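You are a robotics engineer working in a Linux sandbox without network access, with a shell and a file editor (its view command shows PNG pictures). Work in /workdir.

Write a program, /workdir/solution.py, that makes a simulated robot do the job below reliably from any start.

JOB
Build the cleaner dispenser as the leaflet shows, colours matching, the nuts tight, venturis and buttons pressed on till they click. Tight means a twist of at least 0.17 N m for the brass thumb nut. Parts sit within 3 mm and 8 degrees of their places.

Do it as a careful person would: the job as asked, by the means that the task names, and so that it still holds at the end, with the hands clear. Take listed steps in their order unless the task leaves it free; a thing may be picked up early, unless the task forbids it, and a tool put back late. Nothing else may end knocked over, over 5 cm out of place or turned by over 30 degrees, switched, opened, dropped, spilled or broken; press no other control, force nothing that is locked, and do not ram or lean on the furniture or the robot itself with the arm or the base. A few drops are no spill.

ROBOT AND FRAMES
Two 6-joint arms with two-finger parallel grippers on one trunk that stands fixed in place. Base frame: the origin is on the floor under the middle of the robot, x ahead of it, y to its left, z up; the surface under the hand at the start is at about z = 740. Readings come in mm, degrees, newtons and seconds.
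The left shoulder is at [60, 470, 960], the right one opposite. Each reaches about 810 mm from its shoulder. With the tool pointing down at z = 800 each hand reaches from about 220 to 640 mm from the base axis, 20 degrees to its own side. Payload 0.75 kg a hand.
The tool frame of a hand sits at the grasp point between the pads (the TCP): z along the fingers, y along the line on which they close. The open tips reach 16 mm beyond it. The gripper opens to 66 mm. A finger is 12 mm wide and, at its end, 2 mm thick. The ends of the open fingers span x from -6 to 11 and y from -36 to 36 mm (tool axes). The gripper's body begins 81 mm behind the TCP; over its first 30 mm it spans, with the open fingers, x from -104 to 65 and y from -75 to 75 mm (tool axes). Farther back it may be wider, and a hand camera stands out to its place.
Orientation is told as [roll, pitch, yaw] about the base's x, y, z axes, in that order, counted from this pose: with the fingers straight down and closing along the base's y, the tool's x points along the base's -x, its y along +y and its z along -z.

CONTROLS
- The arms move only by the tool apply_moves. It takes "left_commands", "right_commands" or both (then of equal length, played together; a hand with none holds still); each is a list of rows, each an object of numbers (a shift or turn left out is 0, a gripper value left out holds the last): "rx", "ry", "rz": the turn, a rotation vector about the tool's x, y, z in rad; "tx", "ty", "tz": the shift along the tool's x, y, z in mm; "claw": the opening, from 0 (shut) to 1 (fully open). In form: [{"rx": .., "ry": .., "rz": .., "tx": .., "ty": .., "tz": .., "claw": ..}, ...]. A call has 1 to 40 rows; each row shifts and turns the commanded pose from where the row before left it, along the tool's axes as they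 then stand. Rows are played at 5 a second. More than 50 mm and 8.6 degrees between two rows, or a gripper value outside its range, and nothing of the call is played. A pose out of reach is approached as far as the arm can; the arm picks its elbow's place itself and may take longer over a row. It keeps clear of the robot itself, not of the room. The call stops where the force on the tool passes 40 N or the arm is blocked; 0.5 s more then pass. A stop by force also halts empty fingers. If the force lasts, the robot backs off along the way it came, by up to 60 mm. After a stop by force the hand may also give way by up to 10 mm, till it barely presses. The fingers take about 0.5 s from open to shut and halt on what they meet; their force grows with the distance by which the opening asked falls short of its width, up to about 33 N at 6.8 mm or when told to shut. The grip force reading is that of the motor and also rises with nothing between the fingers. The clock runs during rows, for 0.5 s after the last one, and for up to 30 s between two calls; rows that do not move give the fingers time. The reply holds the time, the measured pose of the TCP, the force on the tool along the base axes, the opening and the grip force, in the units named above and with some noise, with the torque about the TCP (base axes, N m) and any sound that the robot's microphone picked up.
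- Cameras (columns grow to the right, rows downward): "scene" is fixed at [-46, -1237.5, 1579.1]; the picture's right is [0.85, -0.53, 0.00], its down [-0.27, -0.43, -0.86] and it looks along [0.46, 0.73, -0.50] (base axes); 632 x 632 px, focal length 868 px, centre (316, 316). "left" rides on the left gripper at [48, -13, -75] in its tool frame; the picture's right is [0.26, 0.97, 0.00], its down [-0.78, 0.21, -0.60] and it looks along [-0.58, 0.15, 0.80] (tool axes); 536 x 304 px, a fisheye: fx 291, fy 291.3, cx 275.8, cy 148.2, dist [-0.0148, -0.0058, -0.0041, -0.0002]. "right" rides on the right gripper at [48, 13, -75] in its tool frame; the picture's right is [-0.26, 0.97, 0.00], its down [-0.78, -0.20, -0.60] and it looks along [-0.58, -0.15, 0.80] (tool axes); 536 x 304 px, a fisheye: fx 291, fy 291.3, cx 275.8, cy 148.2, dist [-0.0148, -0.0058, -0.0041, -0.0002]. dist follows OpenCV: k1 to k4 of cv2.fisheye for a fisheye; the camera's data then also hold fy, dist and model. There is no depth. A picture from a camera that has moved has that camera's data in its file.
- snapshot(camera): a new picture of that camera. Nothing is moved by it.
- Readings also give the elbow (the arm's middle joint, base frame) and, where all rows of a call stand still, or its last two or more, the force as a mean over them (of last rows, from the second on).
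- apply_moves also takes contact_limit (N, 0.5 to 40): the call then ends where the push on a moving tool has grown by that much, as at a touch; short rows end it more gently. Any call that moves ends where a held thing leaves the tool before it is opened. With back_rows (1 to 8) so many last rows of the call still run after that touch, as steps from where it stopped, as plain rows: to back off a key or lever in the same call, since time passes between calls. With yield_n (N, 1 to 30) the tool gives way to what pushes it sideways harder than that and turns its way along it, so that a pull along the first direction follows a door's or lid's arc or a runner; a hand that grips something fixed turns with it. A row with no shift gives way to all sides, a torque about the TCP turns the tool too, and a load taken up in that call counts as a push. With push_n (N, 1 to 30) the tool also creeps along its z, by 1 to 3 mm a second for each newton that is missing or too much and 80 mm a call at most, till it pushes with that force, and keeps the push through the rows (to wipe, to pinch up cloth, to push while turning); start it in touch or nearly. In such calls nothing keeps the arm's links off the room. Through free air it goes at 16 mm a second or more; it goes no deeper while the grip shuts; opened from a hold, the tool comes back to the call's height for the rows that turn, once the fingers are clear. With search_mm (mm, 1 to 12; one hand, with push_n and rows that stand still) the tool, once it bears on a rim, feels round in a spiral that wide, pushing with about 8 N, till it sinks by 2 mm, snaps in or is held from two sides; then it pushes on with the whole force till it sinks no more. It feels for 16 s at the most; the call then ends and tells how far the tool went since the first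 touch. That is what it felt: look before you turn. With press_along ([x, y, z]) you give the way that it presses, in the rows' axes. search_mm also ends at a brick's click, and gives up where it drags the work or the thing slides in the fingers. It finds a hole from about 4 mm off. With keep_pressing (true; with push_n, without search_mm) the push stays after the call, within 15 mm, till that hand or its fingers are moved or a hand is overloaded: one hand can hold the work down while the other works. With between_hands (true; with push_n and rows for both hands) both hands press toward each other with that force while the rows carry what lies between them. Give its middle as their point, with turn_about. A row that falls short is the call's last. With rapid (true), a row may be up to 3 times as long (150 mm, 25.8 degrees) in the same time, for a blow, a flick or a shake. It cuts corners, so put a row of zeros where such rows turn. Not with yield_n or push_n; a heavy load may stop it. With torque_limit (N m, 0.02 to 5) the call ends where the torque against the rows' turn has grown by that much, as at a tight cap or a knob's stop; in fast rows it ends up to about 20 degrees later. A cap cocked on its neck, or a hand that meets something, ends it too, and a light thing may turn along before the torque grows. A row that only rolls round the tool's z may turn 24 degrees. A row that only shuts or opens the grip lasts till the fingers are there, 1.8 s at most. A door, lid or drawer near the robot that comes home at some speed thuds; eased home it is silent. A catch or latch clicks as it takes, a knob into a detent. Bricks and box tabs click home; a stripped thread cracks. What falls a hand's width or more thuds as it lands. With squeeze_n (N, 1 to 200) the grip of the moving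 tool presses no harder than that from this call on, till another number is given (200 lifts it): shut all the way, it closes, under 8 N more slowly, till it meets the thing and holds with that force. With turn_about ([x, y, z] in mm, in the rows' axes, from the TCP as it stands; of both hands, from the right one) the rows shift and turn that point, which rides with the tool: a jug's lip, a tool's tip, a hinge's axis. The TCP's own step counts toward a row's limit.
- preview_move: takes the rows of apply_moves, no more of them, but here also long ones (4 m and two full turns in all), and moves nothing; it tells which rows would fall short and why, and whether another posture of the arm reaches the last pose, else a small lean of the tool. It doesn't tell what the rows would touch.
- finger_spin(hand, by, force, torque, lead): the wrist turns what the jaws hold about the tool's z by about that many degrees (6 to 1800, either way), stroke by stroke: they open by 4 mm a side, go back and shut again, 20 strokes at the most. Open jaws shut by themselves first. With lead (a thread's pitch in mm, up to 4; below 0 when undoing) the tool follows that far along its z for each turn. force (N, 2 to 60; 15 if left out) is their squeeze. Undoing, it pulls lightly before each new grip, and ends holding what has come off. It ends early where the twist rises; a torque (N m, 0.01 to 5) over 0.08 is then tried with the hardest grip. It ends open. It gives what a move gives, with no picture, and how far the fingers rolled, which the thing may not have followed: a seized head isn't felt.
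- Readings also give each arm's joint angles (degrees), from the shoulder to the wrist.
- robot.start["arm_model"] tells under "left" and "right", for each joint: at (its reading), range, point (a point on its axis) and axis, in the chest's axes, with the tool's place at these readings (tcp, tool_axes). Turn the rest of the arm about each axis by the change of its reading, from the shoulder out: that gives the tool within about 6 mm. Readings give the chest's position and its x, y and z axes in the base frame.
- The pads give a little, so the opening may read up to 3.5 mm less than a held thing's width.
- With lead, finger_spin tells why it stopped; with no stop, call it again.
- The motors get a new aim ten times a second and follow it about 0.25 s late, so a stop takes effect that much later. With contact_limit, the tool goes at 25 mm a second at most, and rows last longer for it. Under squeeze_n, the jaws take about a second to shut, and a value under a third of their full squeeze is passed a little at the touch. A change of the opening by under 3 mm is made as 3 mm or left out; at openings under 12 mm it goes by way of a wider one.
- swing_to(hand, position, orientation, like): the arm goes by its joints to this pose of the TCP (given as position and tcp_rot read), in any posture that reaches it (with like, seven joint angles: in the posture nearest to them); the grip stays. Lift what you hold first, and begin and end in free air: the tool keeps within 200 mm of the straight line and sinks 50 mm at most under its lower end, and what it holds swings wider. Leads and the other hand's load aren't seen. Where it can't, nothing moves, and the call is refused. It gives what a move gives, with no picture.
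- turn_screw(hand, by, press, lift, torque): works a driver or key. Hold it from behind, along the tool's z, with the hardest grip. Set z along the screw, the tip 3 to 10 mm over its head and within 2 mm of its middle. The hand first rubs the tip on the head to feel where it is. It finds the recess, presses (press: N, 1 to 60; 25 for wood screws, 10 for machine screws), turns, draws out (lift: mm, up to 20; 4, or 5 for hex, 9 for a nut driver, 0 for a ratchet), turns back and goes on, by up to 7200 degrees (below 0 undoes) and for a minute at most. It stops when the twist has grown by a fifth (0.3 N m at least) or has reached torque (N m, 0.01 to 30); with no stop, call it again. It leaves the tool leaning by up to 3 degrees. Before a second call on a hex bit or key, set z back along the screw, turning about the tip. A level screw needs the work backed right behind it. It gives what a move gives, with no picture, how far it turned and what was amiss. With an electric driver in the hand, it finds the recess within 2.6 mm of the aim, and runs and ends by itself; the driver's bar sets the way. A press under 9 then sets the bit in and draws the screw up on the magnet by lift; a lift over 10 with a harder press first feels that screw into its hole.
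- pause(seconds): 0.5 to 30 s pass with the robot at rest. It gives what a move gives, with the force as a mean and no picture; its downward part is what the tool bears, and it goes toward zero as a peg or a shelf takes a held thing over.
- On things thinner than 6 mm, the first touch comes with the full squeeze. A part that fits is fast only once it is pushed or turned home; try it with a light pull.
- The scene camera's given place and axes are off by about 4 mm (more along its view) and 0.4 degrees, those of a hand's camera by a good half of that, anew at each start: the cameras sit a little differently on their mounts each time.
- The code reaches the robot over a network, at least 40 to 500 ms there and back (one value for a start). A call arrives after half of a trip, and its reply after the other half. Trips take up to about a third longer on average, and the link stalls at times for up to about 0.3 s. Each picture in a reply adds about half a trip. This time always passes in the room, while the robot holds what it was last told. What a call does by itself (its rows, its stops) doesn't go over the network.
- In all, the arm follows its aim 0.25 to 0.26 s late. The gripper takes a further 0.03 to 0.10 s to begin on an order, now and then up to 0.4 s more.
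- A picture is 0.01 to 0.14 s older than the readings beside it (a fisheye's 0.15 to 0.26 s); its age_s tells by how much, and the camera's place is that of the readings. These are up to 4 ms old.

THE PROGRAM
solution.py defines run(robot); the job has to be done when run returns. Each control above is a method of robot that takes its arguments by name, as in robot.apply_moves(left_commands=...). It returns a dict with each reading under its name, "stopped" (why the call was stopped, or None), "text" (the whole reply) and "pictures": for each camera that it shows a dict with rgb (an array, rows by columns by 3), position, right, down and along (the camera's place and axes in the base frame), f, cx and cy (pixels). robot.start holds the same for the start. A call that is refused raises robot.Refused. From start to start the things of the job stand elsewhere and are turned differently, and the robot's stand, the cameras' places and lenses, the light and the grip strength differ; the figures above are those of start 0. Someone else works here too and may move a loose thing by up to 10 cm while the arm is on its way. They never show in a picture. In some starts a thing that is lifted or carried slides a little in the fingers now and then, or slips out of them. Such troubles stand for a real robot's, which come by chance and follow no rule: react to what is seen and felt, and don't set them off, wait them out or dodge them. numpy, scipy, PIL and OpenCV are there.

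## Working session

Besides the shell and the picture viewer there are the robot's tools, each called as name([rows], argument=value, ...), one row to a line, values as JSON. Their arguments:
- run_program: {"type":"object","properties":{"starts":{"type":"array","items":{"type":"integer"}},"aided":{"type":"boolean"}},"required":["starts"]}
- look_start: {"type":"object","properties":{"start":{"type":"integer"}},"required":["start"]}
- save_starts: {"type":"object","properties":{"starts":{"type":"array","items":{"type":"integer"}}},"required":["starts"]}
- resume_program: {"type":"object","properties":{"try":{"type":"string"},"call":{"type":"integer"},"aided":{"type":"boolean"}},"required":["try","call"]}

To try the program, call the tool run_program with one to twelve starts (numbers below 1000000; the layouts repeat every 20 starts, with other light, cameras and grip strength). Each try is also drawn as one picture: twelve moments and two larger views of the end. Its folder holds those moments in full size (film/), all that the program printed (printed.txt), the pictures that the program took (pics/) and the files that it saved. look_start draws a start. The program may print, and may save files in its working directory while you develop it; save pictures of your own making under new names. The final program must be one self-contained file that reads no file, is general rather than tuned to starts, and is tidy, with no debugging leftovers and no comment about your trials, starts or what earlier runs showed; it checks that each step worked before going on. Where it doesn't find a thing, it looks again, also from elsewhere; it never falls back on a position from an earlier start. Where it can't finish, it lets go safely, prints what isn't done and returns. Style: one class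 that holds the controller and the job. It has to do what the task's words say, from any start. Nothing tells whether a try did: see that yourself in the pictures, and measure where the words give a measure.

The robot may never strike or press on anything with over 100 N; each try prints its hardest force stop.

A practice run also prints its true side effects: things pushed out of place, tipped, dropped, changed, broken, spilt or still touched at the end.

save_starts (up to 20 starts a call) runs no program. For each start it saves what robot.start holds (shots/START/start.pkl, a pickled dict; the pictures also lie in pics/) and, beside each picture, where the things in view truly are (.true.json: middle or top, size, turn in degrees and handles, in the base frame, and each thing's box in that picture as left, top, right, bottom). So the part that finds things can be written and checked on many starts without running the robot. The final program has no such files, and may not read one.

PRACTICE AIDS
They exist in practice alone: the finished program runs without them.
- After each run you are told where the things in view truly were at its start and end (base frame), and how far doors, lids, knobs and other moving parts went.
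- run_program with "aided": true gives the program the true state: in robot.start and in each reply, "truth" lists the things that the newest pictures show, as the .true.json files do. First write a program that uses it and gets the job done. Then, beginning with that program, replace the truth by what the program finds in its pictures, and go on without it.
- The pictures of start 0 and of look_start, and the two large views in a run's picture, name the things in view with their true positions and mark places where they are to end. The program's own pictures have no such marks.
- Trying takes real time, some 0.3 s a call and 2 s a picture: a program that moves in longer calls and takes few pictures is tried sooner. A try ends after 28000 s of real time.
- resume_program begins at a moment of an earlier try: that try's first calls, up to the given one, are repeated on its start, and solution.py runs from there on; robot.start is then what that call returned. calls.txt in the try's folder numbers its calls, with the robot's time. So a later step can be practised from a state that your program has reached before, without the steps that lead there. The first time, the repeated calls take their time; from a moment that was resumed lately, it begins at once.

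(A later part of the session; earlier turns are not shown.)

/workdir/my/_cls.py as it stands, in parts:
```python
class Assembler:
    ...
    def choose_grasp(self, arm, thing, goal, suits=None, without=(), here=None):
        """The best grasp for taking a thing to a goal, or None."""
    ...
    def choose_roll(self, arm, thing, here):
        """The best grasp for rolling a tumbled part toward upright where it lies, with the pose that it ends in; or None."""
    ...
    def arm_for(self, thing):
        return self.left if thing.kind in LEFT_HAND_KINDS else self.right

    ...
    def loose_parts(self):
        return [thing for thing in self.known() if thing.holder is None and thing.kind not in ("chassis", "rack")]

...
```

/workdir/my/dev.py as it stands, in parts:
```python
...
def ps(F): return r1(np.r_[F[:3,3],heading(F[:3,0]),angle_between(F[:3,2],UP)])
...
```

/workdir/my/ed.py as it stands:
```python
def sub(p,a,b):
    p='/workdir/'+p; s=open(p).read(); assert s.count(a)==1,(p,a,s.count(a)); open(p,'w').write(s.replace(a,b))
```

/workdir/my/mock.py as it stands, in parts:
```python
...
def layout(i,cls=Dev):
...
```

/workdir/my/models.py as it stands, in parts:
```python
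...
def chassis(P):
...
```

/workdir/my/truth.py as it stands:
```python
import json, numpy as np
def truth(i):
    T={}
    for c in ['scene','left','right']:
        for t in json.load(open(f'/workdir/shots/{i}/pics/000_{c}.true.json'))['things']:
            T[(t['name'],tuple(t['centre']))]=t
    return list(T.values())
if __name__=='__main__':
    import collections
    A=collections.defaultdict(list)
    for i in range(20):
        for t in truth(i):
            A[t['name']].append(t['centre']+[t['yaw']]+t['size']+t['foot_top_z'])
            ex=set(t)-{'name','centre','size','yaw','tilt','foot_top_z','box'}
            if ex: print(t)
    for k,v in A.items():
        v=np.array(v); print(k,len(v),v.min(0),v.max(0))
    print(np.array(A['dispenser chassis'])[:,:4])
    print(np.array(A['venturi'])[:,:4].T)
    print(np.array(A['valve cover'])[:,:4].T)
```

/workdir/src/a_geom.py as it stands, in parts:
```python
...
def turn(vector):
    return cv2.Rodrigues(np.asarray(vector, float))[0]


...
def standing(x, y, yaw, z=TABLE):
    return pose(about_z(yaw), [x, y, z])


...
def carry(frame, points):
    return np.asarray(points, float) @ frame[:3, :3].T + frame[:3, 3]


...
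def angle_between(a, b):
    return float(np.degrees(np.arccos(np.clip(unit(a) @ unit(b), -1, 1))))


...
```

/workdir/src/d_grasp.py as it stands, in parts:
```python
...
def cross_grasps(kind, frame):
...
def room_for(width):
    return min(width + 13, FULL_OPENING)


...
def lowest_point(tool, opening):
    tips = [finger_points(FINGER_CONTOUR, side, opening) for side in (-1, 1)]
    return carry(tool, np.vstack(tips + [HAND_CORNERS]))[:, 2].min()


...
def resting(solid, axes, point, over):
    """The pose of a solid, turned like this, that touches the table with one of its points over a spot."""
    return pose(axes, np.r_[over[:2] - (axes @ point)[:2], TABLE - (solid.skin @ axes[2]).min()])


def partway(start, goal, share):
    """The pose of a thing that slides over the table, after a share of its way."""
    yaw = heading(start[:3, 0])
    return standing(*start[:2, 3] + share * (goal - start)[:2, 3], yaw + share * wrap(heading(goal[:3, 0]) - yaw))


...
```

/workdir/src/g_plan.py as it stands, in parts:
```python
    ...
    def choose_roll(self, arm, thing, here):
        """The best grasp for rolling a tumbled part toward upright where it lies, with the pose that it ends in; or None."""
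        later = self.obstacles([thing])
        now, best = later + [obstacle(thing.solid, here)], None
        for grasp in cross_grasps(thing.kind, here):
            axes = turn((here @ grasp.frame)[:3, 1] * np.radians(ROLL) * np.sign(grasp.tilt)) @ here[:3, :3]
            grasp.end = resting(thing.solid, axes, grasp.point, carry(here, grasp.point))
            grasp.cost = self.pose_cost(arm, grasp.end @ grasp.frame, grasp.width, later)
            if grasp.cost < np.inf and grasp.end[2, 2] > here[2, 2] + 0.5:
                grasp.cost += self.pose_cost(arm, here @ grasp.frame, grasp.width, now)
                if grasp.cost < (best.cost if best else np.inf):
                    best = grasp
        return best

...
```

```bash
cd /workdir && cat src/j_fit.py src/k_nut.py src/l_build.py; cat my/build.py my/dev.py my/whole.py my/t56.py my/mock.py
```

```text
    # ------------------------------------------------------------ fitting

    def off_seat(self, thing, seat):
        """Where a thing is, counted from its seat on the chassis."""
        return inverse(self.chassis.frame @ seat) @ self.place_of(thing)

    def over_seat(self, arm, seat, height):
        """The pose of the tool with the held thing so high over its seat."""
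        thing = arm.held
        level = min(height, SEATS["cover"][1] - 4 - seat[2, 3] if thing is self.cover else 0)
        return raised(arm, self.chassis.frame @ seat @ shift(0, 0, level) @ inverse(thing.frame), height - level, thing.frame[:3, 3])

    def check_chassis(self, view):
        if not self.remeasure(view, self.chassis, [6, 6, 0, 0, 0, 2]):
            self.find_chassis(view.arm)
            raise RuntimeError("the chassis has moved")

    def height_over(self, arm, seat):
        return self.off_seat(arm.held, seat)[2, 3]

    def feel_in(self, arm):
        """Lets the held thing, which bears on a rim, feel around for its opening."""
        self.play_aims(arm, [], rest=3, push_n=8, search_mm=4, press_along=(-self.tool(arm)[2, :3]).tolist())
        self.relax(arm)

    def offer(self, arm, seat):
        """Lets the held thing down till it has entered its place. Gives the seat, turned to suit."""
        thing = arm.held
        entry = SEATS[thing.kind][1] - seat[2, 3]
        seat = inverse(self.chassis.frame) @ self.best_release(
            arm, thing, thing.frame, self.chassis.frame @ seat, arm.grasp.width, self.obstacles())[1]
        self.approach(arm, self.over_seat(arm, seat, entry + 9), thing.frame[:3, 3])
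        for attempt, (x, y) in enumerate(TRIAL_SHIFTS):
            view, seen = self.inspect(arm)
            self.insist(not seen and not self.share_shown(view, thing) > 0.85 and f"the {thing.kind} is not to be seen in the fingers")
            self.check_chassis(view)
            trial = shift(x, y - 1.1 * (thing.kind == "venturi"), 0) @ seat
            self.align(arm, self.over_seat(arm, trial, entry + 3), thing.frame[:3, 3], 0.7)
            self.insist(self.settle(arm, self.over_seat(arm, trial, entry - 6)))
            if self.height_over(arm, seat) > entry - 2.5 and (attempt or thing.kind == "venturi"):
                self.feel_in(arm)
            if self.height_over(arm, seat) < entry - 2.5:
                return seat
            self.glide(arm, shift(0, 0, 10) @ self.tool(arm), step=6)
        raise RuntimeError(f"the {thing.kind} does not enter its place")

    def lower(self, arm, seat):
        """Lets the held thing down to its seat in short steps, feeling its way where it catches."""
        catches = 0
        while catches < 4:
            goal = max(self.height_over(arm, seat) - 9, -1.5)
            self.insist(self.settle(arm, self.over_seat(arm, seat, goal)))
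            height = self.height_over(arm, seat)
            if goal == -1.5 and height < (6 if arm.held.kind in PRESS_POINTS else 2.3):
                return
            if height > goal + 3.5:
                catches += 1
                self.feel_in(arm)
        raise RuntimeError(f"the {arm.held.kind} does not go down")

    def press_home(self, arm):
        """Presses down, harder and harder, till it clicks."""
        angles = arm.angles
        for force in PRESSING_FORCES[:3] if arm.held else PRESSING_FORCES:
            if self.has_clicked() or self.swing(arm, pressing_aim(arm, angles, force)):
                break

    def press_on_top(self, thing):
        """Presses on a part with the fingertips of the handier arm."""
        height, opening, azimuths = PRESS_POINTS[thing.kind]
        obstacles = self.obstacles([thing])

        def touch(azimuth, tilt, above):
            return levelled(self.place_of(thing), self.place_of(thing)[2, 3] + height + above) @ pose(leaning(azimuth, tilt), [0, 0, 0]) @ shift(*-FINGERTIP)

        cost, arm, way = min(((self.pose_cost(arm, touch(*way, 0), opening - 13, obstacles) + way[1] / 2, arm, way)
                              for arm in self.arms for way in product(azimuths, range(0, 25, 4))), key=lambda option: option[0])
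        if cost == np.inf:
            raise RuntimeError(f"no way to press the {thing.kind}")
        self.take_turn(arm)
        self.approach(arm, raised(arm, touch(*way, 0), 25, FINGERTIP), FINGERTIP, opening)
        view = self.look(arm)
        self.check_chassis(view)
        self.measure(view, thing)
        self.align(arm, raised(arm, touch(*way, 0), 14, FINGERTIP), FINGERTIP, 1.0)
        self.insist(self.settle(arm, raised(arm, touch(*way, 0), -3, FINGERTIP)))
        self.press_home(arm)
        self.relax(arm)
        self.lift_off(arm)

    def has_clicked(self):
        return any(word in line for line in self.heard.splitlines() if line.startswith("heard") for word in ("snap", "click"))

    def leave_seated(self, arm, seat):
        """Lets go of a thing on its seat and looks whether it sits there."""
        thing = arm.held
        self.relax(arm)
        self.let_go(arm, self.chassis, seat, [0.7, 0.7, 0.5, 1, 1, 0.1 if thing.kind in ROUND_KINDS else 1])
        thing.solid = make_solid(pieces_of("seated piston" if thing.kind == "piston" else thing.kind, thing.colour))
        for swerve in (None, 35, -35):
            view = self.look(arm) if swerve is None else self.look_at(arm, carry(self.chassis.frame, seat[:3, 3]), 150, 5, swerve)
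            self.measure(view, self.chassis)
            seen = self.share_shown(view, thing) > 0.6 if thing.kind == "piston" else self.remeasure(view, thing, [2, 2, 5, 6, 6, 0])
            off = self.off_seat(thing, seat)
            thing.seated = bool(seen) and np.linalg.norm(off[:3, 3]) < 2.5 and angle_between(off[:3, 2], UP) < 6
            if thing.seated:
                return
        thing.solid = make_solid(pieces_of(thing.kind, thing.colour))
        if not self.remeasure(view, thing, [5, 5, 12, 12, 12, 5]):
            self.lose(thing)
            self.upset = True
        raise RuntimeError(f"the {thing.kind} does not sit in its place")

    def fetch(self, arm, parts, seat):
        """Takes up the handiest of some parts, or the one that lies amiss on the chassis; if none is handy, one is set nearer first."""
        if parts[0] is self.cover and self.cover.holder is None:
            self.draw_cover_near()
        for _ in range(7):
            for thing in parts:
                self.seek(thing)
            near = [thing for thing in parts if thing.holder is self.chassis] or parts
            options = [(thing, self.choose_grasp(arm, thing, self.chassis.frame @ seat, suits_fitting)) for thing in near]
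            thing, grasp = min(options, key=lambda option: (option[1].cost if option[1] else np.inf, self.place_of(option[0])[0, 3]))
            if grasp:
                self.take_turn(arm)
                return self.pick(arm, thing, grasp)
            self.make_handy(thing, self.chassis.frame @ seat)
        raise RuntimeError(f"no way to take the {thing.kind}")

    def seat_for(self, kind, x):
        if kind == "tip":
            venturi = min((thing for thing in self.things if thing.kind == "venturi"), key=lambda thing: abs(thing.frame[0, 3] - x))
            return shift(*carry(venturi.frame, [0, 0, 32])[:2], SEATS[kind][0])
        return shift(x, VENTURI_ROW if kind == "venturi" else VALVE_ROW, SEATS[kind][0] + THREAD_LENGTH * (kind == "nut"))

    def seat_part(self, parts, seat):
        """Brings one of some like parts to its seat."""
        arm = self.arm_for(parts[0])
        if arm.held and arm.held.kind != "tip":
            self.lay_down(arm)
        if not arm.held:
            self.fetch(arm, parts, seat)
        self.heard = ""
        seat = self.offer(arm, seat)
        self.lower(arm, seat)
        if arm.held.kind in PRESS_POINTS and arm.grasp.tilt < 10:
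            self.press_home(arm)
        self.leave_seated(arm, seat)

    def install(self, kind, colour, x):
        """One step of the leaflet."""
        parts = [thing for thing in self.things if (thing.kind, thing.colour) == (kind, colour) and not thing.fitted]
        if not any(thing.seated for thing in parts):
            self.seat_part(parts, self.seat_for(kind, x))
        thing = max(parts, key=lambda thing: thing.seated)
        if kind in PRESS_POINTS and not self.has_clicked():
            self.press_on_top(thing)
            self.insist(not self.has_clicked() and f"the {kind} has not clicked")
        if kind == "nut":
            self.tighten(thing)
        thing.fitted = True

    # ------------------------------------------------------------ tightening

    def around_nut(self, arm, nut, degrees, above=0.0):
        """The tool at a nut, rolled clockwise. Only the wrist's joints have to move to keep the pads' middle on the nut."""
        wrist = carry(self.place_of(nut), (WRIST + FINGERTIP[2] + 3.5 + above) * UP)
        axes = leaning(bearing(arm, wrist), 0) @ about_z(degrees) @ turn([0, -PAD[0] / (WRIST + PAD[2]), 0])
        return pose(axes, wrist + WRIST * axes[:, 2])

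    def roll_aim(self, arm, nut, degrees, above=0.0):
        tool = self.around_nut(arm, nut, degrees, above)
        return aim_for(arm, self.angles_for(arm, tool, upright_angles(arm, tool)), 0)

    def grip_nut(self, arm, nut, degrees):
        """Rolls the open fingers to an angle above a nut, looks how far it has got and grips it."""
        self.insist(self.swing(arm, self.roll_aim(arm, nut, degrees, 20)))
        self.loosen(self.chassis, [1, 1, 0, 0, 0, 0.4])
        self.loosen(nut, [0, 0, 1, 0, 0, 0])
        if not self.measure(self.look(arm), nut):
            raise RuntimeError("the nut is not to be seen on its stud")
        self.align(arm, self.around_nut(arm, nut, degrees), PAD, 1.6)
        self.relax(arm)
        self.set_fingers(arm, 0)
        if abs(arm.opening - NUT_WIDTH) > 2:
            raise RuntimeError("the fingers did not close on the nut")

    def turn_nut(self, arm, nut, sweep, limit):
        """One stroke of the wrist, so many degrees to either side. Tells whether the twist has reached a limit (N m)."""
        self.grip_nut(arm, nut, -sweep)
        aims = [self.roll_aim(arm, nut, degrees) for degrees in np.linspace(-sweep, sweep, 41)[1:]]
        stopped = self.play_aims(arm, aims, rest=0, torque_limit=limit)
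        reached = "torque" in (stopped or "") or arm.torque[2] > limit + WRIST_FRICTION
        self.relax(arm)
        self.set_fingers(arm, room_for(NUT_WIDTH))
        self.glide(arm, shift(0, 0, 20) @ self.tool(arm), step=15)
        self.insist(not reached and stopped)
        return reached

    def tighten(self, nut):
        """Runs a nut down in long strokes, and pulls it tight in slow ones."""
        arm = min(self.arms, key=lambda arm: strain(arm, self.around_nut(arm, nut, 0)))
        self.take_turn(arm)
        self.approach(arm, self.around_nut(arm, nut, 0, 25), PAD, room_for(NUT_WIDTH))
        self.check_chassis(self.look(arm))
        for stroke in range(12):
            bears = self.turn_nut(arm, nut, LONG_STROKE, SNUG) or stroke > 7
            tight = bears and any(self.turn_nut(arm, nut, SLOW_STROKE, twist) for twist in TIGHT)
            if tight and nut.frame[2, 3] < SEATS["nut"][0] + 4:
                return
        raise RuntimeError("the nut does not get tight")

    # ------------------------------------------------------------ the job

    def build(self):
        steps = list(STEPS)
        try:
            self.persist(self.get_ready)
            self.persist(self.draw_chassis_near)
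            for arm in self.arms:
                self.persist(self.calibrate, arm, CALIBRATION_VIEWS[1:3])
            while steps:
                self.persist(self.install, *steps[0])
                steps.pop(0)
            print("The dispenser is built.")
        except RuntimeError as failure:
            print(f"Stopped: {failure}. Not done:", ", ".join(f"{colour} {kind}" for kind, colour, _ in steps))
        for arm in self.arms:
            with suppress(RuntimeError):
                self.persist(self.retire, arm)

    def retire(self, arm):
        """Puts down what a hand still holds and takes it off the work."""
        if arm.held:
            self.lay_down(arm)
        self.park(arm)
import glob,sys
src=lambda p:[open(f).read() for f in sorted(glob.glob('/workdir/src/'+p))]
text='"""Builds the cleaner dispenser with two arms, guided by the hand cameras."""\n\n'
text+='\n\n\n'.join(s.strip('\n') for s in src('[a-d]_*.py'))+'\n\n\n'
text+='\n\n'.join(s.strip('\n') for s in src('[e-y]_*.py'))+'\n\n\ndef run(robot):\n    Assembler(robot).build()\n'
compile(text,'solution','exec')
open(sys.argv[1] if len(sys.argv)>1 else '/workdir/solution.py','w').write(text); print(text.count('\n'),'lines')
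"""dev harness: logging, checkpoints, truth comparison"""
from v import *
import traceback,copy
class Proxy:
    def __init__(s,robot,n=0): s._r=robot; s.n=n; s.start=robot.start; s.Refused=robot.Refused; s.truth={}; s.t=0
    def __getattr__(s,name):
        f=getattr(s._r,name)
        def g(**k):
            s.n+=1; r=f(**k); s.t=r.get('time',s.t)
            if name!='snapshot': s.last=r
            if r.get('truth'): s.truth=r['truth']
            return r
        return g
def r1(x): return np.round(np.asarray(x,float),1).tolist()
def ps(F): return r1(np.r_[F[:3,3],heading(F[:3,0]),angle_between(F[:3,2],UP)])
class Dev(Assembler):
    pics=None; verbose=1
    def log(s,*a): print(f'[{s.robot.n} {s.robot.t:.0f}s]',*a,flush=True)
    def call(s,control,**k):
        r=super().call(control,**k)
        odd=[l for l in r['text'].split('\n') if any(w in l.lower() for w in('snap ','click','sound','thud','crack','stopped','left the','reach','heard','sank','roll','twist'))]
        if odd or r['stopped']: s.log(control,'|',r['stopped'],'|',' / '.join(odd)[:400])
        if control=='snapshot': s._p=r['pictures'][k['camera']]
        return r
    def look(s,arm):
        v=super().look(arm); v.rec=dict(s._p,cam=arm.hand,tag=str(s.robot.n),C=s.camera(arm),mount=arm.mount,opening=arm.opening,balance=v.balance,angles=arm.angles,fits=[],things=[(t.kind,t.colour,s.place_of(t)) for t in s.known()]); v.rec['png']=cv2.imencode('.png',np.asarray(v.rec.pop('rgb')))[1]; s.pics.append(v.rec); return v
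    def measure(s,view,thing,*a):
        b=s.place_of(thing); bt=s.tool(view.arm); r=super().measure(view,thing,*a)
        if r: view.rec['fits'].append((r.edges.pixel,r.trust)); view.rec['C']=s.camera(view.arm)
        if s.verbose>1 and not(s._surveying and getattr(s,'_adopting',0)==0): 
            c=lambda T,F:carry(inverse(T)@F,thing.solid.middle)
            s.log('  see',len(s.pics)-1,thing.kind,thing.colour,None if r is None else (round(r.quality,2),round(r.support),round(r.surprise,1)),'d(tool)',r1(c(s.tool(view.arm),s.place_of(thing))-c(bt,b)))
        return r
    _surveying=False
    def survey(s,*a):
        s._surveying=True
        try: super().survey(*a)
        finally: s._surveying=False; s.log('  surveyed to pic',len(s.pics),'missing',[t.kind+' '+t.colour for t in s.things if t.frame is None])
    def adopt(s,*a):
        s._adopting=1
        try: super().adopt(*a)
        finally: s._adopting=0
    def pick(s,arm,thing,grasp):
        s.log('pick',arm.hand,thing.kind,thing.colour,ps(s.place_of(thing)),'tilt',grasp.tilt,'w',grasp.width,'cost',round(grasp.cost,1)); super().pick(arm,thing,grasp); s.log('  held',arm.opening,'pt',r1(carry(thing.frame,grasp.point)))
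    def drag_chassis(s,g,goal):
        s.log('drag',[round(angle_between(x[:3,2],-UP)) for x in g],ps(s.chassis.frame),'->',ps(goal)); super().drag_chassis(g,goal); s.log('  dragged',ps(s.chassis.frame))
    def play_together(s,aims):
        r=super().play_together(aims); s.log('    pulled',[(r1(carry(s.tool(a),PAD)),a.opening,s.robot.last[a.hand+'_contact_force']) for a in s.arms]); return r
    def find_chassis(s,arm): super().find_chassis(arm); s.log('  found',ps(s.chassis.frame))
    def set_down(s,arm,place): s.log('set_down',ps(place)); t=arm.held; super().set_down(arm,place); s.log('  lies',t.frame is not None and ps(t.frame))
    _seat=None
    def rel(s,t):
        o=s.off_seat(t,s._seat); q=s._seat[:3,:3]
        return r1(np.r_[q@o[:3,3],np.degrees(q@pose_twist(o)[3:])])
    def over_seat(s,arm,seat,h):
        if s._seat is None or abs(s._seat[2,3]-seat[2,3])>.1 or np.linalg.norm((s._seat-seat)[:2,3])>3 or np.abs(s._seat-seat)[:3,:3].max()>.01: s._seat=seat
        return super().over_seat(arm,seat,h)
    def settle(s,arm,goal,learning=0.0):
        a0=arm.angles; want=s.angles_for(arm,goal,a0); r=super().settle(arm,goal,learning); d=lambda x:np.degrees(x).round(2)
        if s.verbose>2: print('      trav',d(want-a0),'miss',d(arm.angles-want),'lag',d(arm.lag))
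        if s.verbose>1: s.log('    settle miss',r1(-s.miss(arm,goal,PAD)),*(('rel',s.rel(arm.held)) if arm.held and s._seat is not None else ()))
        return r
    def swing(s,arm,aim,**k):
        r=super().swing(arm,aim,**k)
        if s._twisting: s._tz+=(arm.torque[2],)
        if s._pressing: s.log('    press',r1(s.tool(arm)[:3,3]-s._p0),s.robot.last[arm.hand+'_contact_force'])
        return r
    _pressing=False
    def press_home(s,arm):
        s._pressing=True; s._p0=s.tool(arm)[:3,3]
        try: return super().press_home(arm)
        finally: s._pressing=False
    def leave_seated(s,arm,seat):
        t=arm.held; s._seat=seat; s.log('  leaving',s.rel(t))
        try: super().leave_seated(arm,seat)
        finally: s.log('  left',t.kind,t.colour,t.frame is not None and s.rel(t)); s._seat=None
    def play_aims(s,arm,aims,**k):
        r=super().play_aims(arm,aims,**k)
        if 'torque_limit' in k: s.log('    turned to',r1(np.degrees(arm.angles[5])),'lim',k['torque_limit'],'Tz',arm.torque[2],'open',arm.opening,'in tool',r1(carry(inverse(s.tool(arm))@s.place_of(s._nut),9*UP)),s.robot.last[arm.hand+'_contact_force'])
        return r
    _twisting=False; _tz=()
    def grip_nut(s,arm,nut,deg):
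        s._nut=nut; super().grip_nut(arm,nut,deg); s._tz=(); s.log('    nut',r1(nut.frame[:3,3]),'chassis',ps(s.chassis.frame),'in tool',r1(carry(inverse(s.tool(arm))@s.place_of(nut),9*UP)))
    def persist(s,step,*a):
        name=step.__name__+''.join('_'+str(getattr(x,'hand',x)) for x in a if not isinstance(x,list))
        s.log('STEP',name); r=super().persist(step,*a); s.save(name); return r
    def seek(s,t):
        if t.frame is None: s.log('seek',t.kind,t.colour,t.last is not None and r1(t.last))
        super().seek(t)
    def lose(s,t):
        if t.frame is not None: s.log('  lose',t.kind,t.colour,ps(s.place_of(t)),'pic',len(s.pics)-1)
        super().lose(t)
    def feel_in(s,arm):
        b=s.rel(arm.held); super().feel_in(arm); s.log('    feel_in',b,'->',s.rel(arm.held))
    def recover(s):
        s.log('RECOVER',[(a.hand,a.opening,a.held and a.held.kind) for a in s.arms],'pic',len(s.pics)); super().recover()
    def save(s,name):
        st={k:v for k,v in vars(s).items() if k not in('robot','pics','_p','_nut')}
        pickle.dump((s.robot.n,st),open(f'ck_{name}.pkl','wb')); s.log('CK',name,'pic',len(s.pics))
    def truth(s,*kinds):
        for t in s.robot.truth if isinstance(s.robot.truth,list) else []:
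            if any(k in t['name'] for k in kinds): print('     T',t['name'],t['centre'],t.get('foot_top_z'),t.get('yaw'),t.get('tilt'))
def begin(robot,ck=None,cls=Dev):
    if ck is None: J=cls(Proxy(robot))
    else:
        n,st=pickle.load(open(rundir(ck[0])+f'/ck_{ck[1]}.pkl','rb')); J=cls.__new__(cls); J.__dict__.update(st); J.robot=Proxy(robot,n)
        for t in J.things: t.solid=make_solid(pieces_of('seated piston' if t.kind=='piston' and (t.fitted or getattr(t,'seated',0)) else t.kind,t.colour)); t.__dict__.setdefault('last',None); t.__dict__.setdefault('seated',t.fitted)
    J.pics=[]; return J
def guarded(J,f):
    t0=time.time(); out=sys.stdout; sys.stdout=open('log.txt','w')
    try: f()
    except Exception: traceback.print_exc(file=sys.stdout)
    J.log('real',round(time.time()-t0),'cpu',round(time.process_time()),'MB',__import__('resource').getrusage(0).ru_maxrss//1024)
    sys.stdout.close(); sys.stdout=out; L=open('log.txt').read().split('\n'); print(sum(l.startswith('setback') for l in L),'setbacks;',*[l[:90] for l in L if l.startswith(('Stopped','The disp','Traceback'))])
    pickle.dump(dict(pics=J.pics,start=J.robot.start),open('dev.pkl','wb'))
import sys; sys.path.insert(0,'/workdir/my')
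from dev import *
def run(robot):
    J=begin(robot); J.verbose=2
    guarded(J,J.build)
# planner: tumbled parts, random places and directions
from mock import *
rng=np.random.default_rng(int(sys.argv[1]) if len(sys.argv)>1 else 0)
goal=standing(*BUILD_PLACE,-90)
for n in range(24):
    J=layout(n%20)
    for t in J.in_the_way(swept(J.chassis.solid.skin,J.chassis.frame,goal),16,J.chassis): t.frame=None
    J.chassis.frame=goal
    kind=list(TUMBLED)[n%6]; order=[k for k,_,_ in STEPS]
    for t in J.known():
        if t.kind in order and order.index(t.kind)<order.index(kind): t.frame=None
    t=[t for t in J.things if t.kind==kind][0]; arm=J.arm_for(t); rest=TUMBLED[kind][(n//6)%len(TUMBLED[kind])]
    t.frame=None
    while True:
        F=standing(rng.uniform(300,680),arm.side*rng.uniform(0,400),rng.uniform(0,360))@rest
        if cKDTree(np.vstack([o[0] for o in J.obstacles()])).query(carry(F,t.solid.skin))[0].min()>4: break
    t.frame=F; seat=goal@(shift(0,VENTURI_ROW,29) if kind=='tip' else J.seat_for(kind,110 if kind=='nut' else 0)); out=[]; t0=time.time()
    def shift_part(a,th,g,place):
        out.append(f"{a.hand[0]} tilt{g.tilt} lean{angle_between((th.frame@g.frame)[:3,2],-UP):.0f} c{g.cost:.0f} ->{place[:2,3].round()} z{place[2,2]:.2f}")
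        z=place[2,2]
        if z>.9: th.frame=levelled(place)
        elif z<-.9: th.frame=place
        else: th.frame=standing(*place[:2,3],heading(place[:3,2])+(180 if rest[0,2]<-.5 else 0))@(rest if abs(rest[2,2])<.5 else TUMBLED[kind][0])
    J.shift_part=shift_part
    try:
        for k in range(7):
            g=J.choose_grasp(arm,t,seat,suits_fitting)
            if g: out.append(f'FIT {g.tilt}'); break
            J.make_handy(t,seat)
    except RuntimeError as e: out.append(str(e))
    print(n,kind,F[:2,3].round(),round(F[2,2]),' | '.join(out),f'{time.time()-t0:.1f}s',flush=True)
"""planner check over the 20 layouts, no simulation"""
from dev import *
from truth import truth
KIND={'chassis':'chassis','cover':'cover','venturi':'venturi','piston':'piston','tip':'tip','spring':'spring','button':'button'}
def layout(i,cls=Dev):
    S=pickle.load(open(f'/workdir/shots/{i}/start.pkl','rb')); J=cls(SimpleNamespace(start=S,n=0,t=0))
    for t in truth(i):
        w=t['name'].split(); kind=w[-1]; F=standing(*t['centre'][:2],t['yaw'],743 if kind=='tip' else 740)
        F=F@shift(8,-2,0) if kind=='chassis' else F@shift(0,7,0) if kind=='venturi' else F
        for th in J.things:
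            if th.kind==kind and th.frame is None and (th.colour==w[0] or w[0] not in HUES): th.frame=F; break
    tips=[t for t in J.known() if t.kind=='tip']
    if len(tips)==3: J.rack.frame=standing(*np.mean([t.frame[:2,3] for t in tips],0),heading(tips[0].frame[:3,0]))
    return J
```

```bash
cd /workdir/my && cat > t57.py <<'E'
from mock import *
J=layout(0)
for t in J.things: t.frame=None
for kind in TUMBLED:
  for rest in TUMBLED[kind]:
    t=[t for t in J.things if t.kind==kind][0]; arm=J.arm_for(t)
    best=[]
    for x,y in [(300,0),(400,100*arm.side),(400,300*arm.side),(500,250*arm.side),(520,400*arm.side)]:
      row=''
      for yaw in range(0,360,30):
        t.frame=standing(x,y,yaw)@rest
        g=J.choose_roll(arm,t,t.frame)
        row+=f'{g.cost:4.0f}' if g else '   .'
      print(kind,x,y,row)
    here=t.frame
    for g in list(cross_grasps(kind,here))[::6]:
        axes = turn((here @ g.frame)[:3, 1] * np.radians(ROLL) * np.sign(g.tilt)) @ here[:3, :3]
        end=resting(t.solid, axes, g.point, carry(here, g.point))
        print('  tilt',g.tilt,'lean',round(angle_between((here@g.frame)[:3,2],-UP)),'endz',end[2,2].round(2),'endlean',round(angle_between((end@g.frame)[:3,2],-UP)), 'low',round(lowest_point(end@g.frame,room_for(g.width))-TABLE,1))
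    t.frame=None
    break
  if kind=='piston': break
E
timeout 300 python3 t57.py
```

```text
venturi 300 0    .   .   .   .   .   .   .   .   .   .   .   .
venturi 400 100    .   .   .   .   .   .   .   .   .   .   .   .
venturi 400 300    .   .   .   .   .   .   .   .   .   .   .   .
venturi 500 250    .   .   .   .   .   .   .   .   .   .   .   .
venturi 520 400    .   .   .   .   .   .   .   .   .   .   .   .
  tilt 46 lean 44 endz -0.98 endlean 124 low -163.7
  tilt 70 lean 20 endz -0.98 endlean 100 low -125.7
  tilt 94 lean 4 endz -0.98 endlean 76 low -77.0
  tilt 118 lean 28 endz -0.98 endlean 52 low -22.6
  tilt -134 lean 44 endz -0.98 endlean 36 low -2.6
  tilt -110 lean 20 endz -0.98 endlean 60 low -9.6
  tilt -86 lean 4 endz -0.98 endlean 84 low -48.9
  tilt -62 lean 28 endz -0.98 endlean 108 low -96.6
tip 300 0    .   .   .   .   .   .   .   .   .   .   .   .
tip 400 100    .   .   .   .   .   .   .   .   .   .   .   .
tip 400 300    .   .   .   .   .   .   .   .   .   .   .   .
tip 500 250    .   .   .   .   .   .   .   .   .   .   .   .
tip 520 400    .   .   .   .   .   .   .   .   .   .   .   .
  tilt 46 lean 44 endz -0.98 endlean 124 low -153.9
  tilt 70 lean 20 endz -0.98 endlean 100 low -116.1
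  tilt 94 lean 4 endz -0.98 endlean 76 low -67.4
  tilt 118 lean 28 endz -0.98 endlean 52 low -12.8
  tilt -134 lean 44 endz -0.98 endlean 36 low 7.2
  tilt -110 lean 20 endz -0.98 endlean 60 low 0.0
  tilt -86 lean 4 endz -0.98 endlean 84 low -39.3
  tilt -62 lean 28 endz -0.98 endlean 108 low -86.8
piston 300 0    .   .   .   .   .   .   .   .   .   .   .   .
piston 400 100    .   .   .   .   .   .   .   .   .   .   .   .
piston 400 300    .   .   .   .   .   .   .   .   .   .   .   .
piston 500 250    .   .   .   .   .   .   .   .   .   .   .   .
piston 520 400    .   .   .   .   .   .   .   .   .   .   .   .
  tilt 46 lean 44 endz -0.98 endlean 124 low -119.2
  tilt 70 lean 20 endz -0.98 endlean 100 low -81.2
  tilt 94 lean 4 endz -0.98 endlean 76 low -32.5
  tilt 118 lean 28 endz -0.98 endlean 52 low 21.9
  tilt -134 lean 44 endz -0.98 endlean 36 low 41.9
  tilt -110 lean 20 endz -0.98 endlean 60 low 34.8
  tilt -86 lean 4 endz -0.98 endlean 84 low -4.4
  tilt -62 lean 28 endz -0.98 endlean 108 low -52.2
```

```bash
cd /workdir && python3 - <<'E'
import sys; sys.path.insert(0,'my')
from ed import sub
sub('src/g_plan.py','np.radians(ROLL) * np.sign(grasp.tilt)','np.radians(-ROLL) * np.sign(grasp.tilt)')
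E
cd my && sed -i 's/np.radians(ROLL)/np.radians(-ROLL)/; s/  if kind==.piston.: break//; /for g in list/,/print(.  tilt/d; /^    break/d' t57.py && timeout 500 python3 t57.py
```

```text
venturi 300 0    .  26  24   .   .   .   .   .  26   .   .   .
venturi 400 100    .  24  25   .   .   .  22  26  24   .   .   .
venturi 400 300    .  22  25  24   .   .   .  24  26  23   .   .
venturi 500 250    .  24  25  24   .   .   .  23  26  23   .   .
venturi 520 400    .   .  23  26  23   .   .  23  25  25  22   .
venturi 300 0    .   .  26   .   .   .   .  26  24   .   .   .
venturi 400 100   22  26  24   .   .   .   .  24  25   .   .   .
venturi 400 300    .  24  26  23   .   .   .  22  25  24   .   .
venturi 500 250    .  23  26  23   .   .   .  24  25  24   .   .
venturi 520 400    .  23  25  25  22   .   .   .  23  26  23   .
tip 300 0    .  24  22   .   .   .   .   .  26   .   .   .
tip 400 100    .  22  22   .   .   .  20  23  22   .   .   .
tip 400 300    .  20  23  21   .   .   .  21  24  21   .   .
tip 500 250    .  21  23  21   .   .   .  20  24  21   .   .
tip 520 400    .   .  21  23  20   .   .   .  22  23  20   .
piston 300 0    .  22   .   .   .   .   .   .  21   .   .   .
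piston 400 100    .  20  20   .   .   .   .  20  20   .   .   .
piston 400 300    .  18  21  19   .   .   .  18  21  19   .   .
piston 500 250    .  18  21  19   .   .   .  18  21  19   .   .
piston 520 400    .   .  19  21  18   .   .   .  19  21  18   .
spring 300 0    .   .   .   .  24   .   .   .   .   .   .  25
spring 400 -100    .   .   .   .  22  23   .   .   .   .  22  23
spring 400 -300    .   .   .  21  24  21   .   .   .  21  24  21
spring 500 -250    .   .   .  21  24  20   .   .   .  21  24  21
spring 520 -400    .   .  20  23  22   .   .   .  20  23  22   .
button 300 0    .   .   .   .  21   .   .   .   .   .   .  22
button 400 -100    .   .   .   .  20  20   .   .   .   .  19  20
button 400 -300    .   .   .  19  21  18   .   .   .  19  22  18
button 500 -250    .   .   .  19  21  18   .   .   .  18  22  19
button 520 -400    .   .  18  21  19   .   .   .  17  20  19   .
button 300 0   22  22  22  22  22  22  22  22  22  22  22  22
button 400 -100   22  22  22  22  22  22  22  22  22  22  22  22
button 400 -300   20  20  20  20  20  20  20  20  20  20  20  20
button 500 -250   20  20  20  20  20  20  20  20  20  20  20  20
button 520 -400   20  20  20  20  20  20  20  20  20  20  20  20
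nut 300 0    .   .   .   .  23   .   .   .   .   .   .  24
nut 400 -100    .   .   .   .  21  21   .   .   .   .  21  22
nut 400 -300    .   .   .  21  23  20   .   .   .  20  23  20
nut 500 -250    .   .   .  21  23  19   .   .   .  20  23  20
nut 520 -400    .   .  19  23  21   .   .   .  19  22  21   .
nut 300 0   23  23  23  23  23  23  23  23  23  23  23  23
nut 400 -100   22  22  22  22  22  22  22  22  22  22  22  22
nut 400 -300   20  20  20  20  20  20  20  20  20  20  20  20
nut 500 -250   21  21  21  21  21  21  21  21  21  21  21  21
nut 520 -400   20  20  20  20  20  20  20  20  20  20  20  20
```

```bash
cd /workdir/my && timeout 560 python3 t56.py 0
```

```text
0 venturi [306. 325.] 0 l tilt82 lean8 c6 ->[377. 283.] z0.00 | l tilt50 lean40 c22 ->[398. 294.] z0.98 | FIT 8 0.2s
1 tip [531. 292.] 0 l tilt-94 lean4 c8 ->[526. 311.] z0.00 | FIT -46 0.2s
2 piston [626.  13.] 0 no way to move the piston 1.8s
3 spring [ 367. -345.] 0 r tilt-94 lean4 c5 ->[ 443. -350.] z0.00 | r tilt-50 lean40 c21 ->[ 440. -358.] z0.98 | FIT 0 0.1s
4 button [ 414. -169.] 0 r tilt90 lean0 c2 ->[ 427. -188.] z0.00 | r tilt58 lean32 c20 ->[ 425. -181.] z0.98 | FIT 0 0.2s
5 nut [ 347. -268.] 0 r tilt-90 lean0 c2 ->[ 362. -234.] z0.00 | r tilt46 lean44 c26 ->[ 365. -240.] z0.98 | FIT 0 0.3s
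6 venturi [574. 210.] 0 no way to move the venturi 2.1s
7 tip [485. 356.] 0 FIT 54 0.0s
8 piston [436. 229.] 0 l tilt-90 lean0 c2 ->[467. 238.] z0.00 | l tilt-50 lean40 c18 ->[459. 234.] z0.98 | FIT 0 0.3s
9 spring [ 526. -135.] 0 r tilt-94 lean4 c8 ->[ 493. -172.] z0.00 | r tilt-50 lean40 c22 ->[ 486. -166.] z0.98 | FIT 0 0.4s
10 button [638. -91.] -1 r tilt-148 lean32 c18 ->[ 500. -165.] z-1.00 | r tilt148 lean32 c23 ->[ 502. -174.] z-0.17 | r tilt58 lean32 c21 ->[ 500. -166.] z0.98 | FIT 0 2.9s
11 nut [ 332. -333.] -1 r tilt-144 lean36 c22 ->[ 338. -339.] z-0.17 | r tilt-50 lean40 c21 ->[ 333. -334.] z0.98 | FIT 0 0.2s
12 venturi [391. 351.] 0 l tilt82 lean8 c7 ->[394. 307.] z0.00 | l tilt50 lean40 c24 ->[409. 325.] z0.98 | FIT 8 0.2s
13 tip [428.  60.] 0 l tilt-94 lean4 c9 ->[451.  70.] z0.00 | FIT -54 0.3s
14 piston [603.  92.] 0 no way to move the piston 1.9s
15 spring [454. -79.] 0 r tilt86 lean4 c6 ->[461. -84.] z0.00 | r tilt66 lean24 c26 ->[456. -76.] z0.98 | FIT 0 0.2s
16 button [ 521. -119.] 0 r tilt-90 lean0 c3 ->[ 510. -158.] z0.00 | r tilt-50 lean40 c21 ->[ 514. -164.] z0.98 | FIT 0 0.2s
17 nut [ 376. -377.] 0 r tilt-50 lean40 c21 ->[ 371. -371.] z0.98 | FIT 0 0.1s
18 venturi [340. 252.] 0 l tilt-78 lean12 c13 ->[360. 225.] z0.00 | l tilt-50 lean40 c26 ->[340. 212.] z0.98 | FIT 8 0.2s
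19 tip [467. 382.] 0 l tilt-94 lean4 c8 ->[478. 388.] z0.00 | FIT -46 0.2s
20 piston [462. 248.] 0 l tilt90 lean0 c2 ->[429. 241.] z0.00 | l tilt50 lean40 c18 ->[436. 245.] z0.98 | FIT 0 0.3s
21 spring [ 661. -184.] 0 no way to move the spring 1.8s
22 button [ 489. -212.] -1 r tilt-140 lean40 c22 ->[ 487. -203.] z-0.17 | r tilt-50 lean40 c19 ->[ 489. -210.] z0.98 | FIT 0 0.2s
23 nut [ 458. -294.] -1 r tilt140 lean40 c23 ->[ 451. -288.] z-0.17 | r tilt50 lean40 c23 ->[ 457. -293.] z0.98 | FIT 0 0.3s
```

```bash
cd /workdir/my && cat t55.py; cat lg.sh st.py | head -40
```

```text
from mock import *
goal=standing(*BUILD_PLACE,-90)
for i in range(20):
  out=[]
  for off in (-4,):
    J=layout(i); o=[]
    for a in J.arms: a.offsets[1]=np.radians(off)
    for t in J.in_the_way(J.swept(J.chassis,goal),16,J.chassis):
        arm=J.arm_for(t); zone=J.swept(J.chassis,goal); ok=None
        for pl in J.free_places(t,zone):
            if J.choose_grasp(arm,t,pl): ok=pl; break
        if ok is None: o.append('NOPLACE')
        t.frame=ok
    for share in (.5,1):
        stop=partway(J.chassis.frame,goal,share); gs=[J.choose_grasp(a,J.chassis,stop,suits_dragging) for a in J.arms]; o.append('/'.join(str(g and g.tilt) for g in gs)); J.chassis.frame=stop
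    J.chassis.frame=shift(-4,0,0)@goal
    for kind,colour,x in STEPS:
        parts=[t for t in J.known() if (t.kind,t.colour)==(kind,colour) and not t.fitted]
        if not parts or kind=='cover': continue
        seat=shift(x,VENTURI_ROW,29) if kind=='tip' else J.seat_for(kind,x); arm=J.arm_for(parts[0])
        opts=[(t,J.choose_grasp(arm,t,J.chassis.frame@seat,suits_fitting)) for t in parts]; t,g=min(opts,key=lambda o:(o[1].cost if o[1] else np.inf,o[0].frame[0,3]))
        s=str(g and g.tilt)
        if not g:
            for pl in J.free_places(t):
                g0=J.choose_grasp(arm,t,pl)
                if g0: t.frame=pl; g=J.choose_grasp(arm,t,J.chassis.frame@seat,suits_fitting); s=f'({g0.tilt}>{g and g.tilt})'; break
        o.append(kind[0]+s); t.holder=J.chassis; t.frame=seat; t.fitted=True
    out.append(' '.join(o))
  print(i,*out,sep=' | ',flush=True)
#!/bin/bash
# lg.sh RUN.START FROM TO  : log lines between call numbers, without sightings of bystanders
r=$(printf "%03d" ${1%.*}); d=/workdir/runs/${r}_start${1#*.}; f=$d/log.txt; [ -f $f ] || f=$d/printed.txt
awk -v a=$2 -v b=$3 '/^\[[0-9]+ /{n=substr($1,2)+0} n>=a&&n<=b' $f | grep -Ev "${4:-XXXX}" | sed 's/; the commanded pose.*//; s/| stopped.*| /| /' | cut -c1-${5:-160}
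import sys,re,glob,os
# per part: grasp tilt/width, number of descents (inspections), seconds
for pat in sys.argv[1:]:
  for d in sorted(glob.glob(f'/workdir/runs/{int(pat):03d}_start*'),key=lambda d:int(d.split('start')[1])):
    f=d+'/log.txt' if os.path.exists(d+'/log.txt') else d+'/printed.txt'
    out=[]; cur=None
    for l in open(f):
        m=re.match(r'\[(\d+) (\d+)s\] STEP install_(\w+?)_',l)
        if m: cur=dict(k=m[3][:3],t=int(m[2]),n=0,g='',sb=0); continue
        if not cur: continue
        m=re.search(r'pick \w+ (\w+).*tilt (\d+) w ([\d.]+)',l)
        if m and m[1][:3]==cur['k']: cur['g']=m[2]+('n' if m[3]=='17' else ''); cur['n']=0; cur['held']=1
        if 'leaving' in l: cur['held']=0
        if cur.get('held') and re.search(r'see \d+ chassis',l): cur['n']+=1
        if l.startswith('setback'): cur['sb']+=1
        m=re.match(r'\[(\d+) (\d+)s\] (CK install|STEP retire)',l)
        if m: out.append(f"{cur['k']}{cur['g']}"+(f"x{cur['n']}" if cur['n']!=1 else '')+'!'*cur['sb']); cur=None
    print(d.split('/')[-1],' '.join(out))
```

```bash
cd /workdir/my && sed -i 's/J.swept(J.chassis,goal)/swept(J.chassis.solid.skin,J.chassis.frame,goal)/g; s/J.free_places(t,zone)/J.free_places(t,t.frame,zone)/; s/J.free_places(t):/J.free_places(t,t.frame):/; s/suits_dragging) for/suits_dragging,J.loose_parts()) for/' t55.py && timeout 570 python3 t55.py
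```

```text
0 | None/16 12/12 v0 v0 v4 t36 t24 t28 p32 p4 p16 s4 s0 s0 b4 b0
1 | 16/24 12/12 v0 v0 v4 t24 t20 t20 p0 p0 p8 s4 s0 s0 b4 b0
2 | 12/20 12/12 v0 v0 v4 t36 t24 t28 p16 p0 p8 s4 s0 s0 b4 b4
3 | 16/28 12/12 v0 v0 v4 t16 t12 t16 p20 p0 p8 s4 s0 s0 b4 b0
4 | 12/16 12/12 v0 v0 v4 t32 t20 t24 p0 p0 p12 s4 s0 s0 b4 b0
5 | 20/28 12/12 v0 v0 v4 t24 t20 t20 p0 p0 p8 s4 s0 s0 b4 b0
6 | 24/12 12/12 v0 v0 v4 t24 t20 t20 p0 p0 p28 s4 s0 s0 b4 b0
7 | None/12 12/12 v0 v0 v4 t40 t20 t28 p12 p0 p36 s4 s0 s0 b4 b0
8 | 36/12 12/12 v0 v0 v4 t24 t32 t28 p0 p0 p8 s4 s0 s0 b4 b0
9 | 32/24 12/12 v0 v0 v4 t24 t16 t20 p4 p0 p12 s4 s0 s0 b4 b0
10 | 20/12 12/12 v0 v0 v4 t16 t12 t16 p40 p0 p32 s4 s0 s0 b4 b0
11 | 32/12 12/12 v0 v0 v4 t20 t16 t16 p4 p0 p8 s4 s0 s0 b4 b0
12 | 24/12 12/12 v0 v0 v4 t16 t8 t12 p0 p0 p40 s4 s0 s0 b4 b0
13 | 32/12 12/12 v0 v0 v4 t32 t16 t20 p0 p0 p8 s4 s0 s4 b4 b0
14 | 16/24 12/12 v0 v0 v4 t12 t16 t12 p16 p0 p28 s4 s0 s0 b4 b0
15 | 28/12 12/12 v0 v0 v4 t28 t24 t24 p0 p0 p12 s4 s0 s0 b4 b0
16 | 24/12 12/12 v0 v0 v4 t40 t20 t28 p0 p0 p8 s4 s0 s0 b4 b0
17 | 32/12 12/12 v0 v0 v4 t20 t12 t16 p0 p0 p40 s4 s0 s0 b4 b0
18 | 28/12 12/12 v0 v0 v4 t20 t24 t20 p0 p4 p8 s4 s0 s0 b4 b0
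19 | 24/12 12/12 v0 v0 v4 t24 t16 t20 p0 p0 p8 s4 s0 s0 b4 b0
```

```bash
cd /workdir/my && cat > t58.py <<'E'
from mock import *
goal=standing(*BUILD_PLACE,-90)
for i in (0,7,8,9):
  for off in (-4,-3,-2,-1,0):
    J=layout(i)
    for a in J.arms: a.offsets[1]=np.radians(off)
    o=[]
    for share in (.5,.33,.2,.1,0):
        stop=partway(J.chassis.frame,goal,share); gs=[J.choose_grasp(a,J.chassis,stop,suits_dragging,J.loose_parts()) for a in J.arms]; o.append('/'.join(str(g and g.tilt) for g in gs))
    print(i,ps(J.chassis.frame),off,o,flush=True)
E
timeout 570 python3 t58.py
```

```text
0 [559.6, -101.2, 740.0, -79.0, 0.0] -4 ['None/16', '36/16', '36/16', '36/16', '36/16']
0 [559.6, -101.2, 740.0, -79.0, 0.0] -3 ['32/16', '32/16', '32/16', '32/16', '32/16']
0 [559.6, -101.2, 740.0, -79.0, 0.0] -2 ['32/16', '32/16', '32/16', '32/16', '32/16']
0 [559.6, -101.2, 740.0, -79.0, 0.0] -1 ['32/16', '32/16', '32/16', '32/16', '32/16']
0 [559.6, -101.2, 740.0, -79.0, 0.0] 0 ['32/16', '32/16', '32/16', '32/16', '32/16']
7 [558.9, -100.6, 740.0, -98.0, 0.0] -4 ['None/12', 'None/12', 'None/12', 'None/12', '52/12']
7 [558.9, -100.6, 740.0, -98.0, 0.0] -3 ['None/12', 'None/12', 'None/12', 'None/12', '52/12']
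7 [558.9, -100.6, 740.0, -98.0, 0.0] -2 ['None/12', 'None/12', 'None/12', '48/12', '48/12']
7 [558.9, -100.6, 740.0, -98.0, 0.0] -1 ['None/12', 'None/12', 'None/12', '48/12', '48/12']
7 [558.9, -100.6, 740.0, -98.0, 0.0] 0 ['None/12', 'None/12', '44/12', '44/12', '44/12']
8 [559.0, -28.2, 740.0, -105.0, 0.0] -4 ['36/12', '36/12', '36/12', '36/12', '36/12']
8 [559.0, -28.2, 740.0, -105.0, 0.0] -3 ['36/12', '36/12', '36/12', '36/12', '36/12']
8 [559.0, -28.2, 740.0, -105.0, 0.0] -2 ['36/12', '36/12', '36/12', '36/12', '36/12']
8 [559.0, -28.2, 740.0, -105.0, 0.0] -1 ['36/12', '36/12', '36/12', '36/12', '36/12']
8 [559.0, -28.2, 740.0, -105.0, 0.0] 0 ['32/12', '36/12', '36/12', '32/12', '36/12']
9 [568.4, -104.2, 740.0, -73.0, 0.0] -4 ['32/24', '32/24', '32/24', '32/24', '32/24']
9 [568.4, -104.2, 740.0, -73.0, 0.0] -3 ['32/24', '32/24', '32/24', '32/24', '32/24']
9 [568.4, -104.2, 740.0, -73.0, 0.0] -2 ['32/20', '32/20', '32/20', '32/20', '32/24']
9 [568.4, -104.2, 740.0, -73.0, 0.0] -1 ['32/20', '32/20', '32/20', '32/20', '32/24']
9 [568.4, -104.2, 740.0, -73.0, 0.0] 0 ['32/20', '32/20', '32/20', '32/20', '32/24']
```

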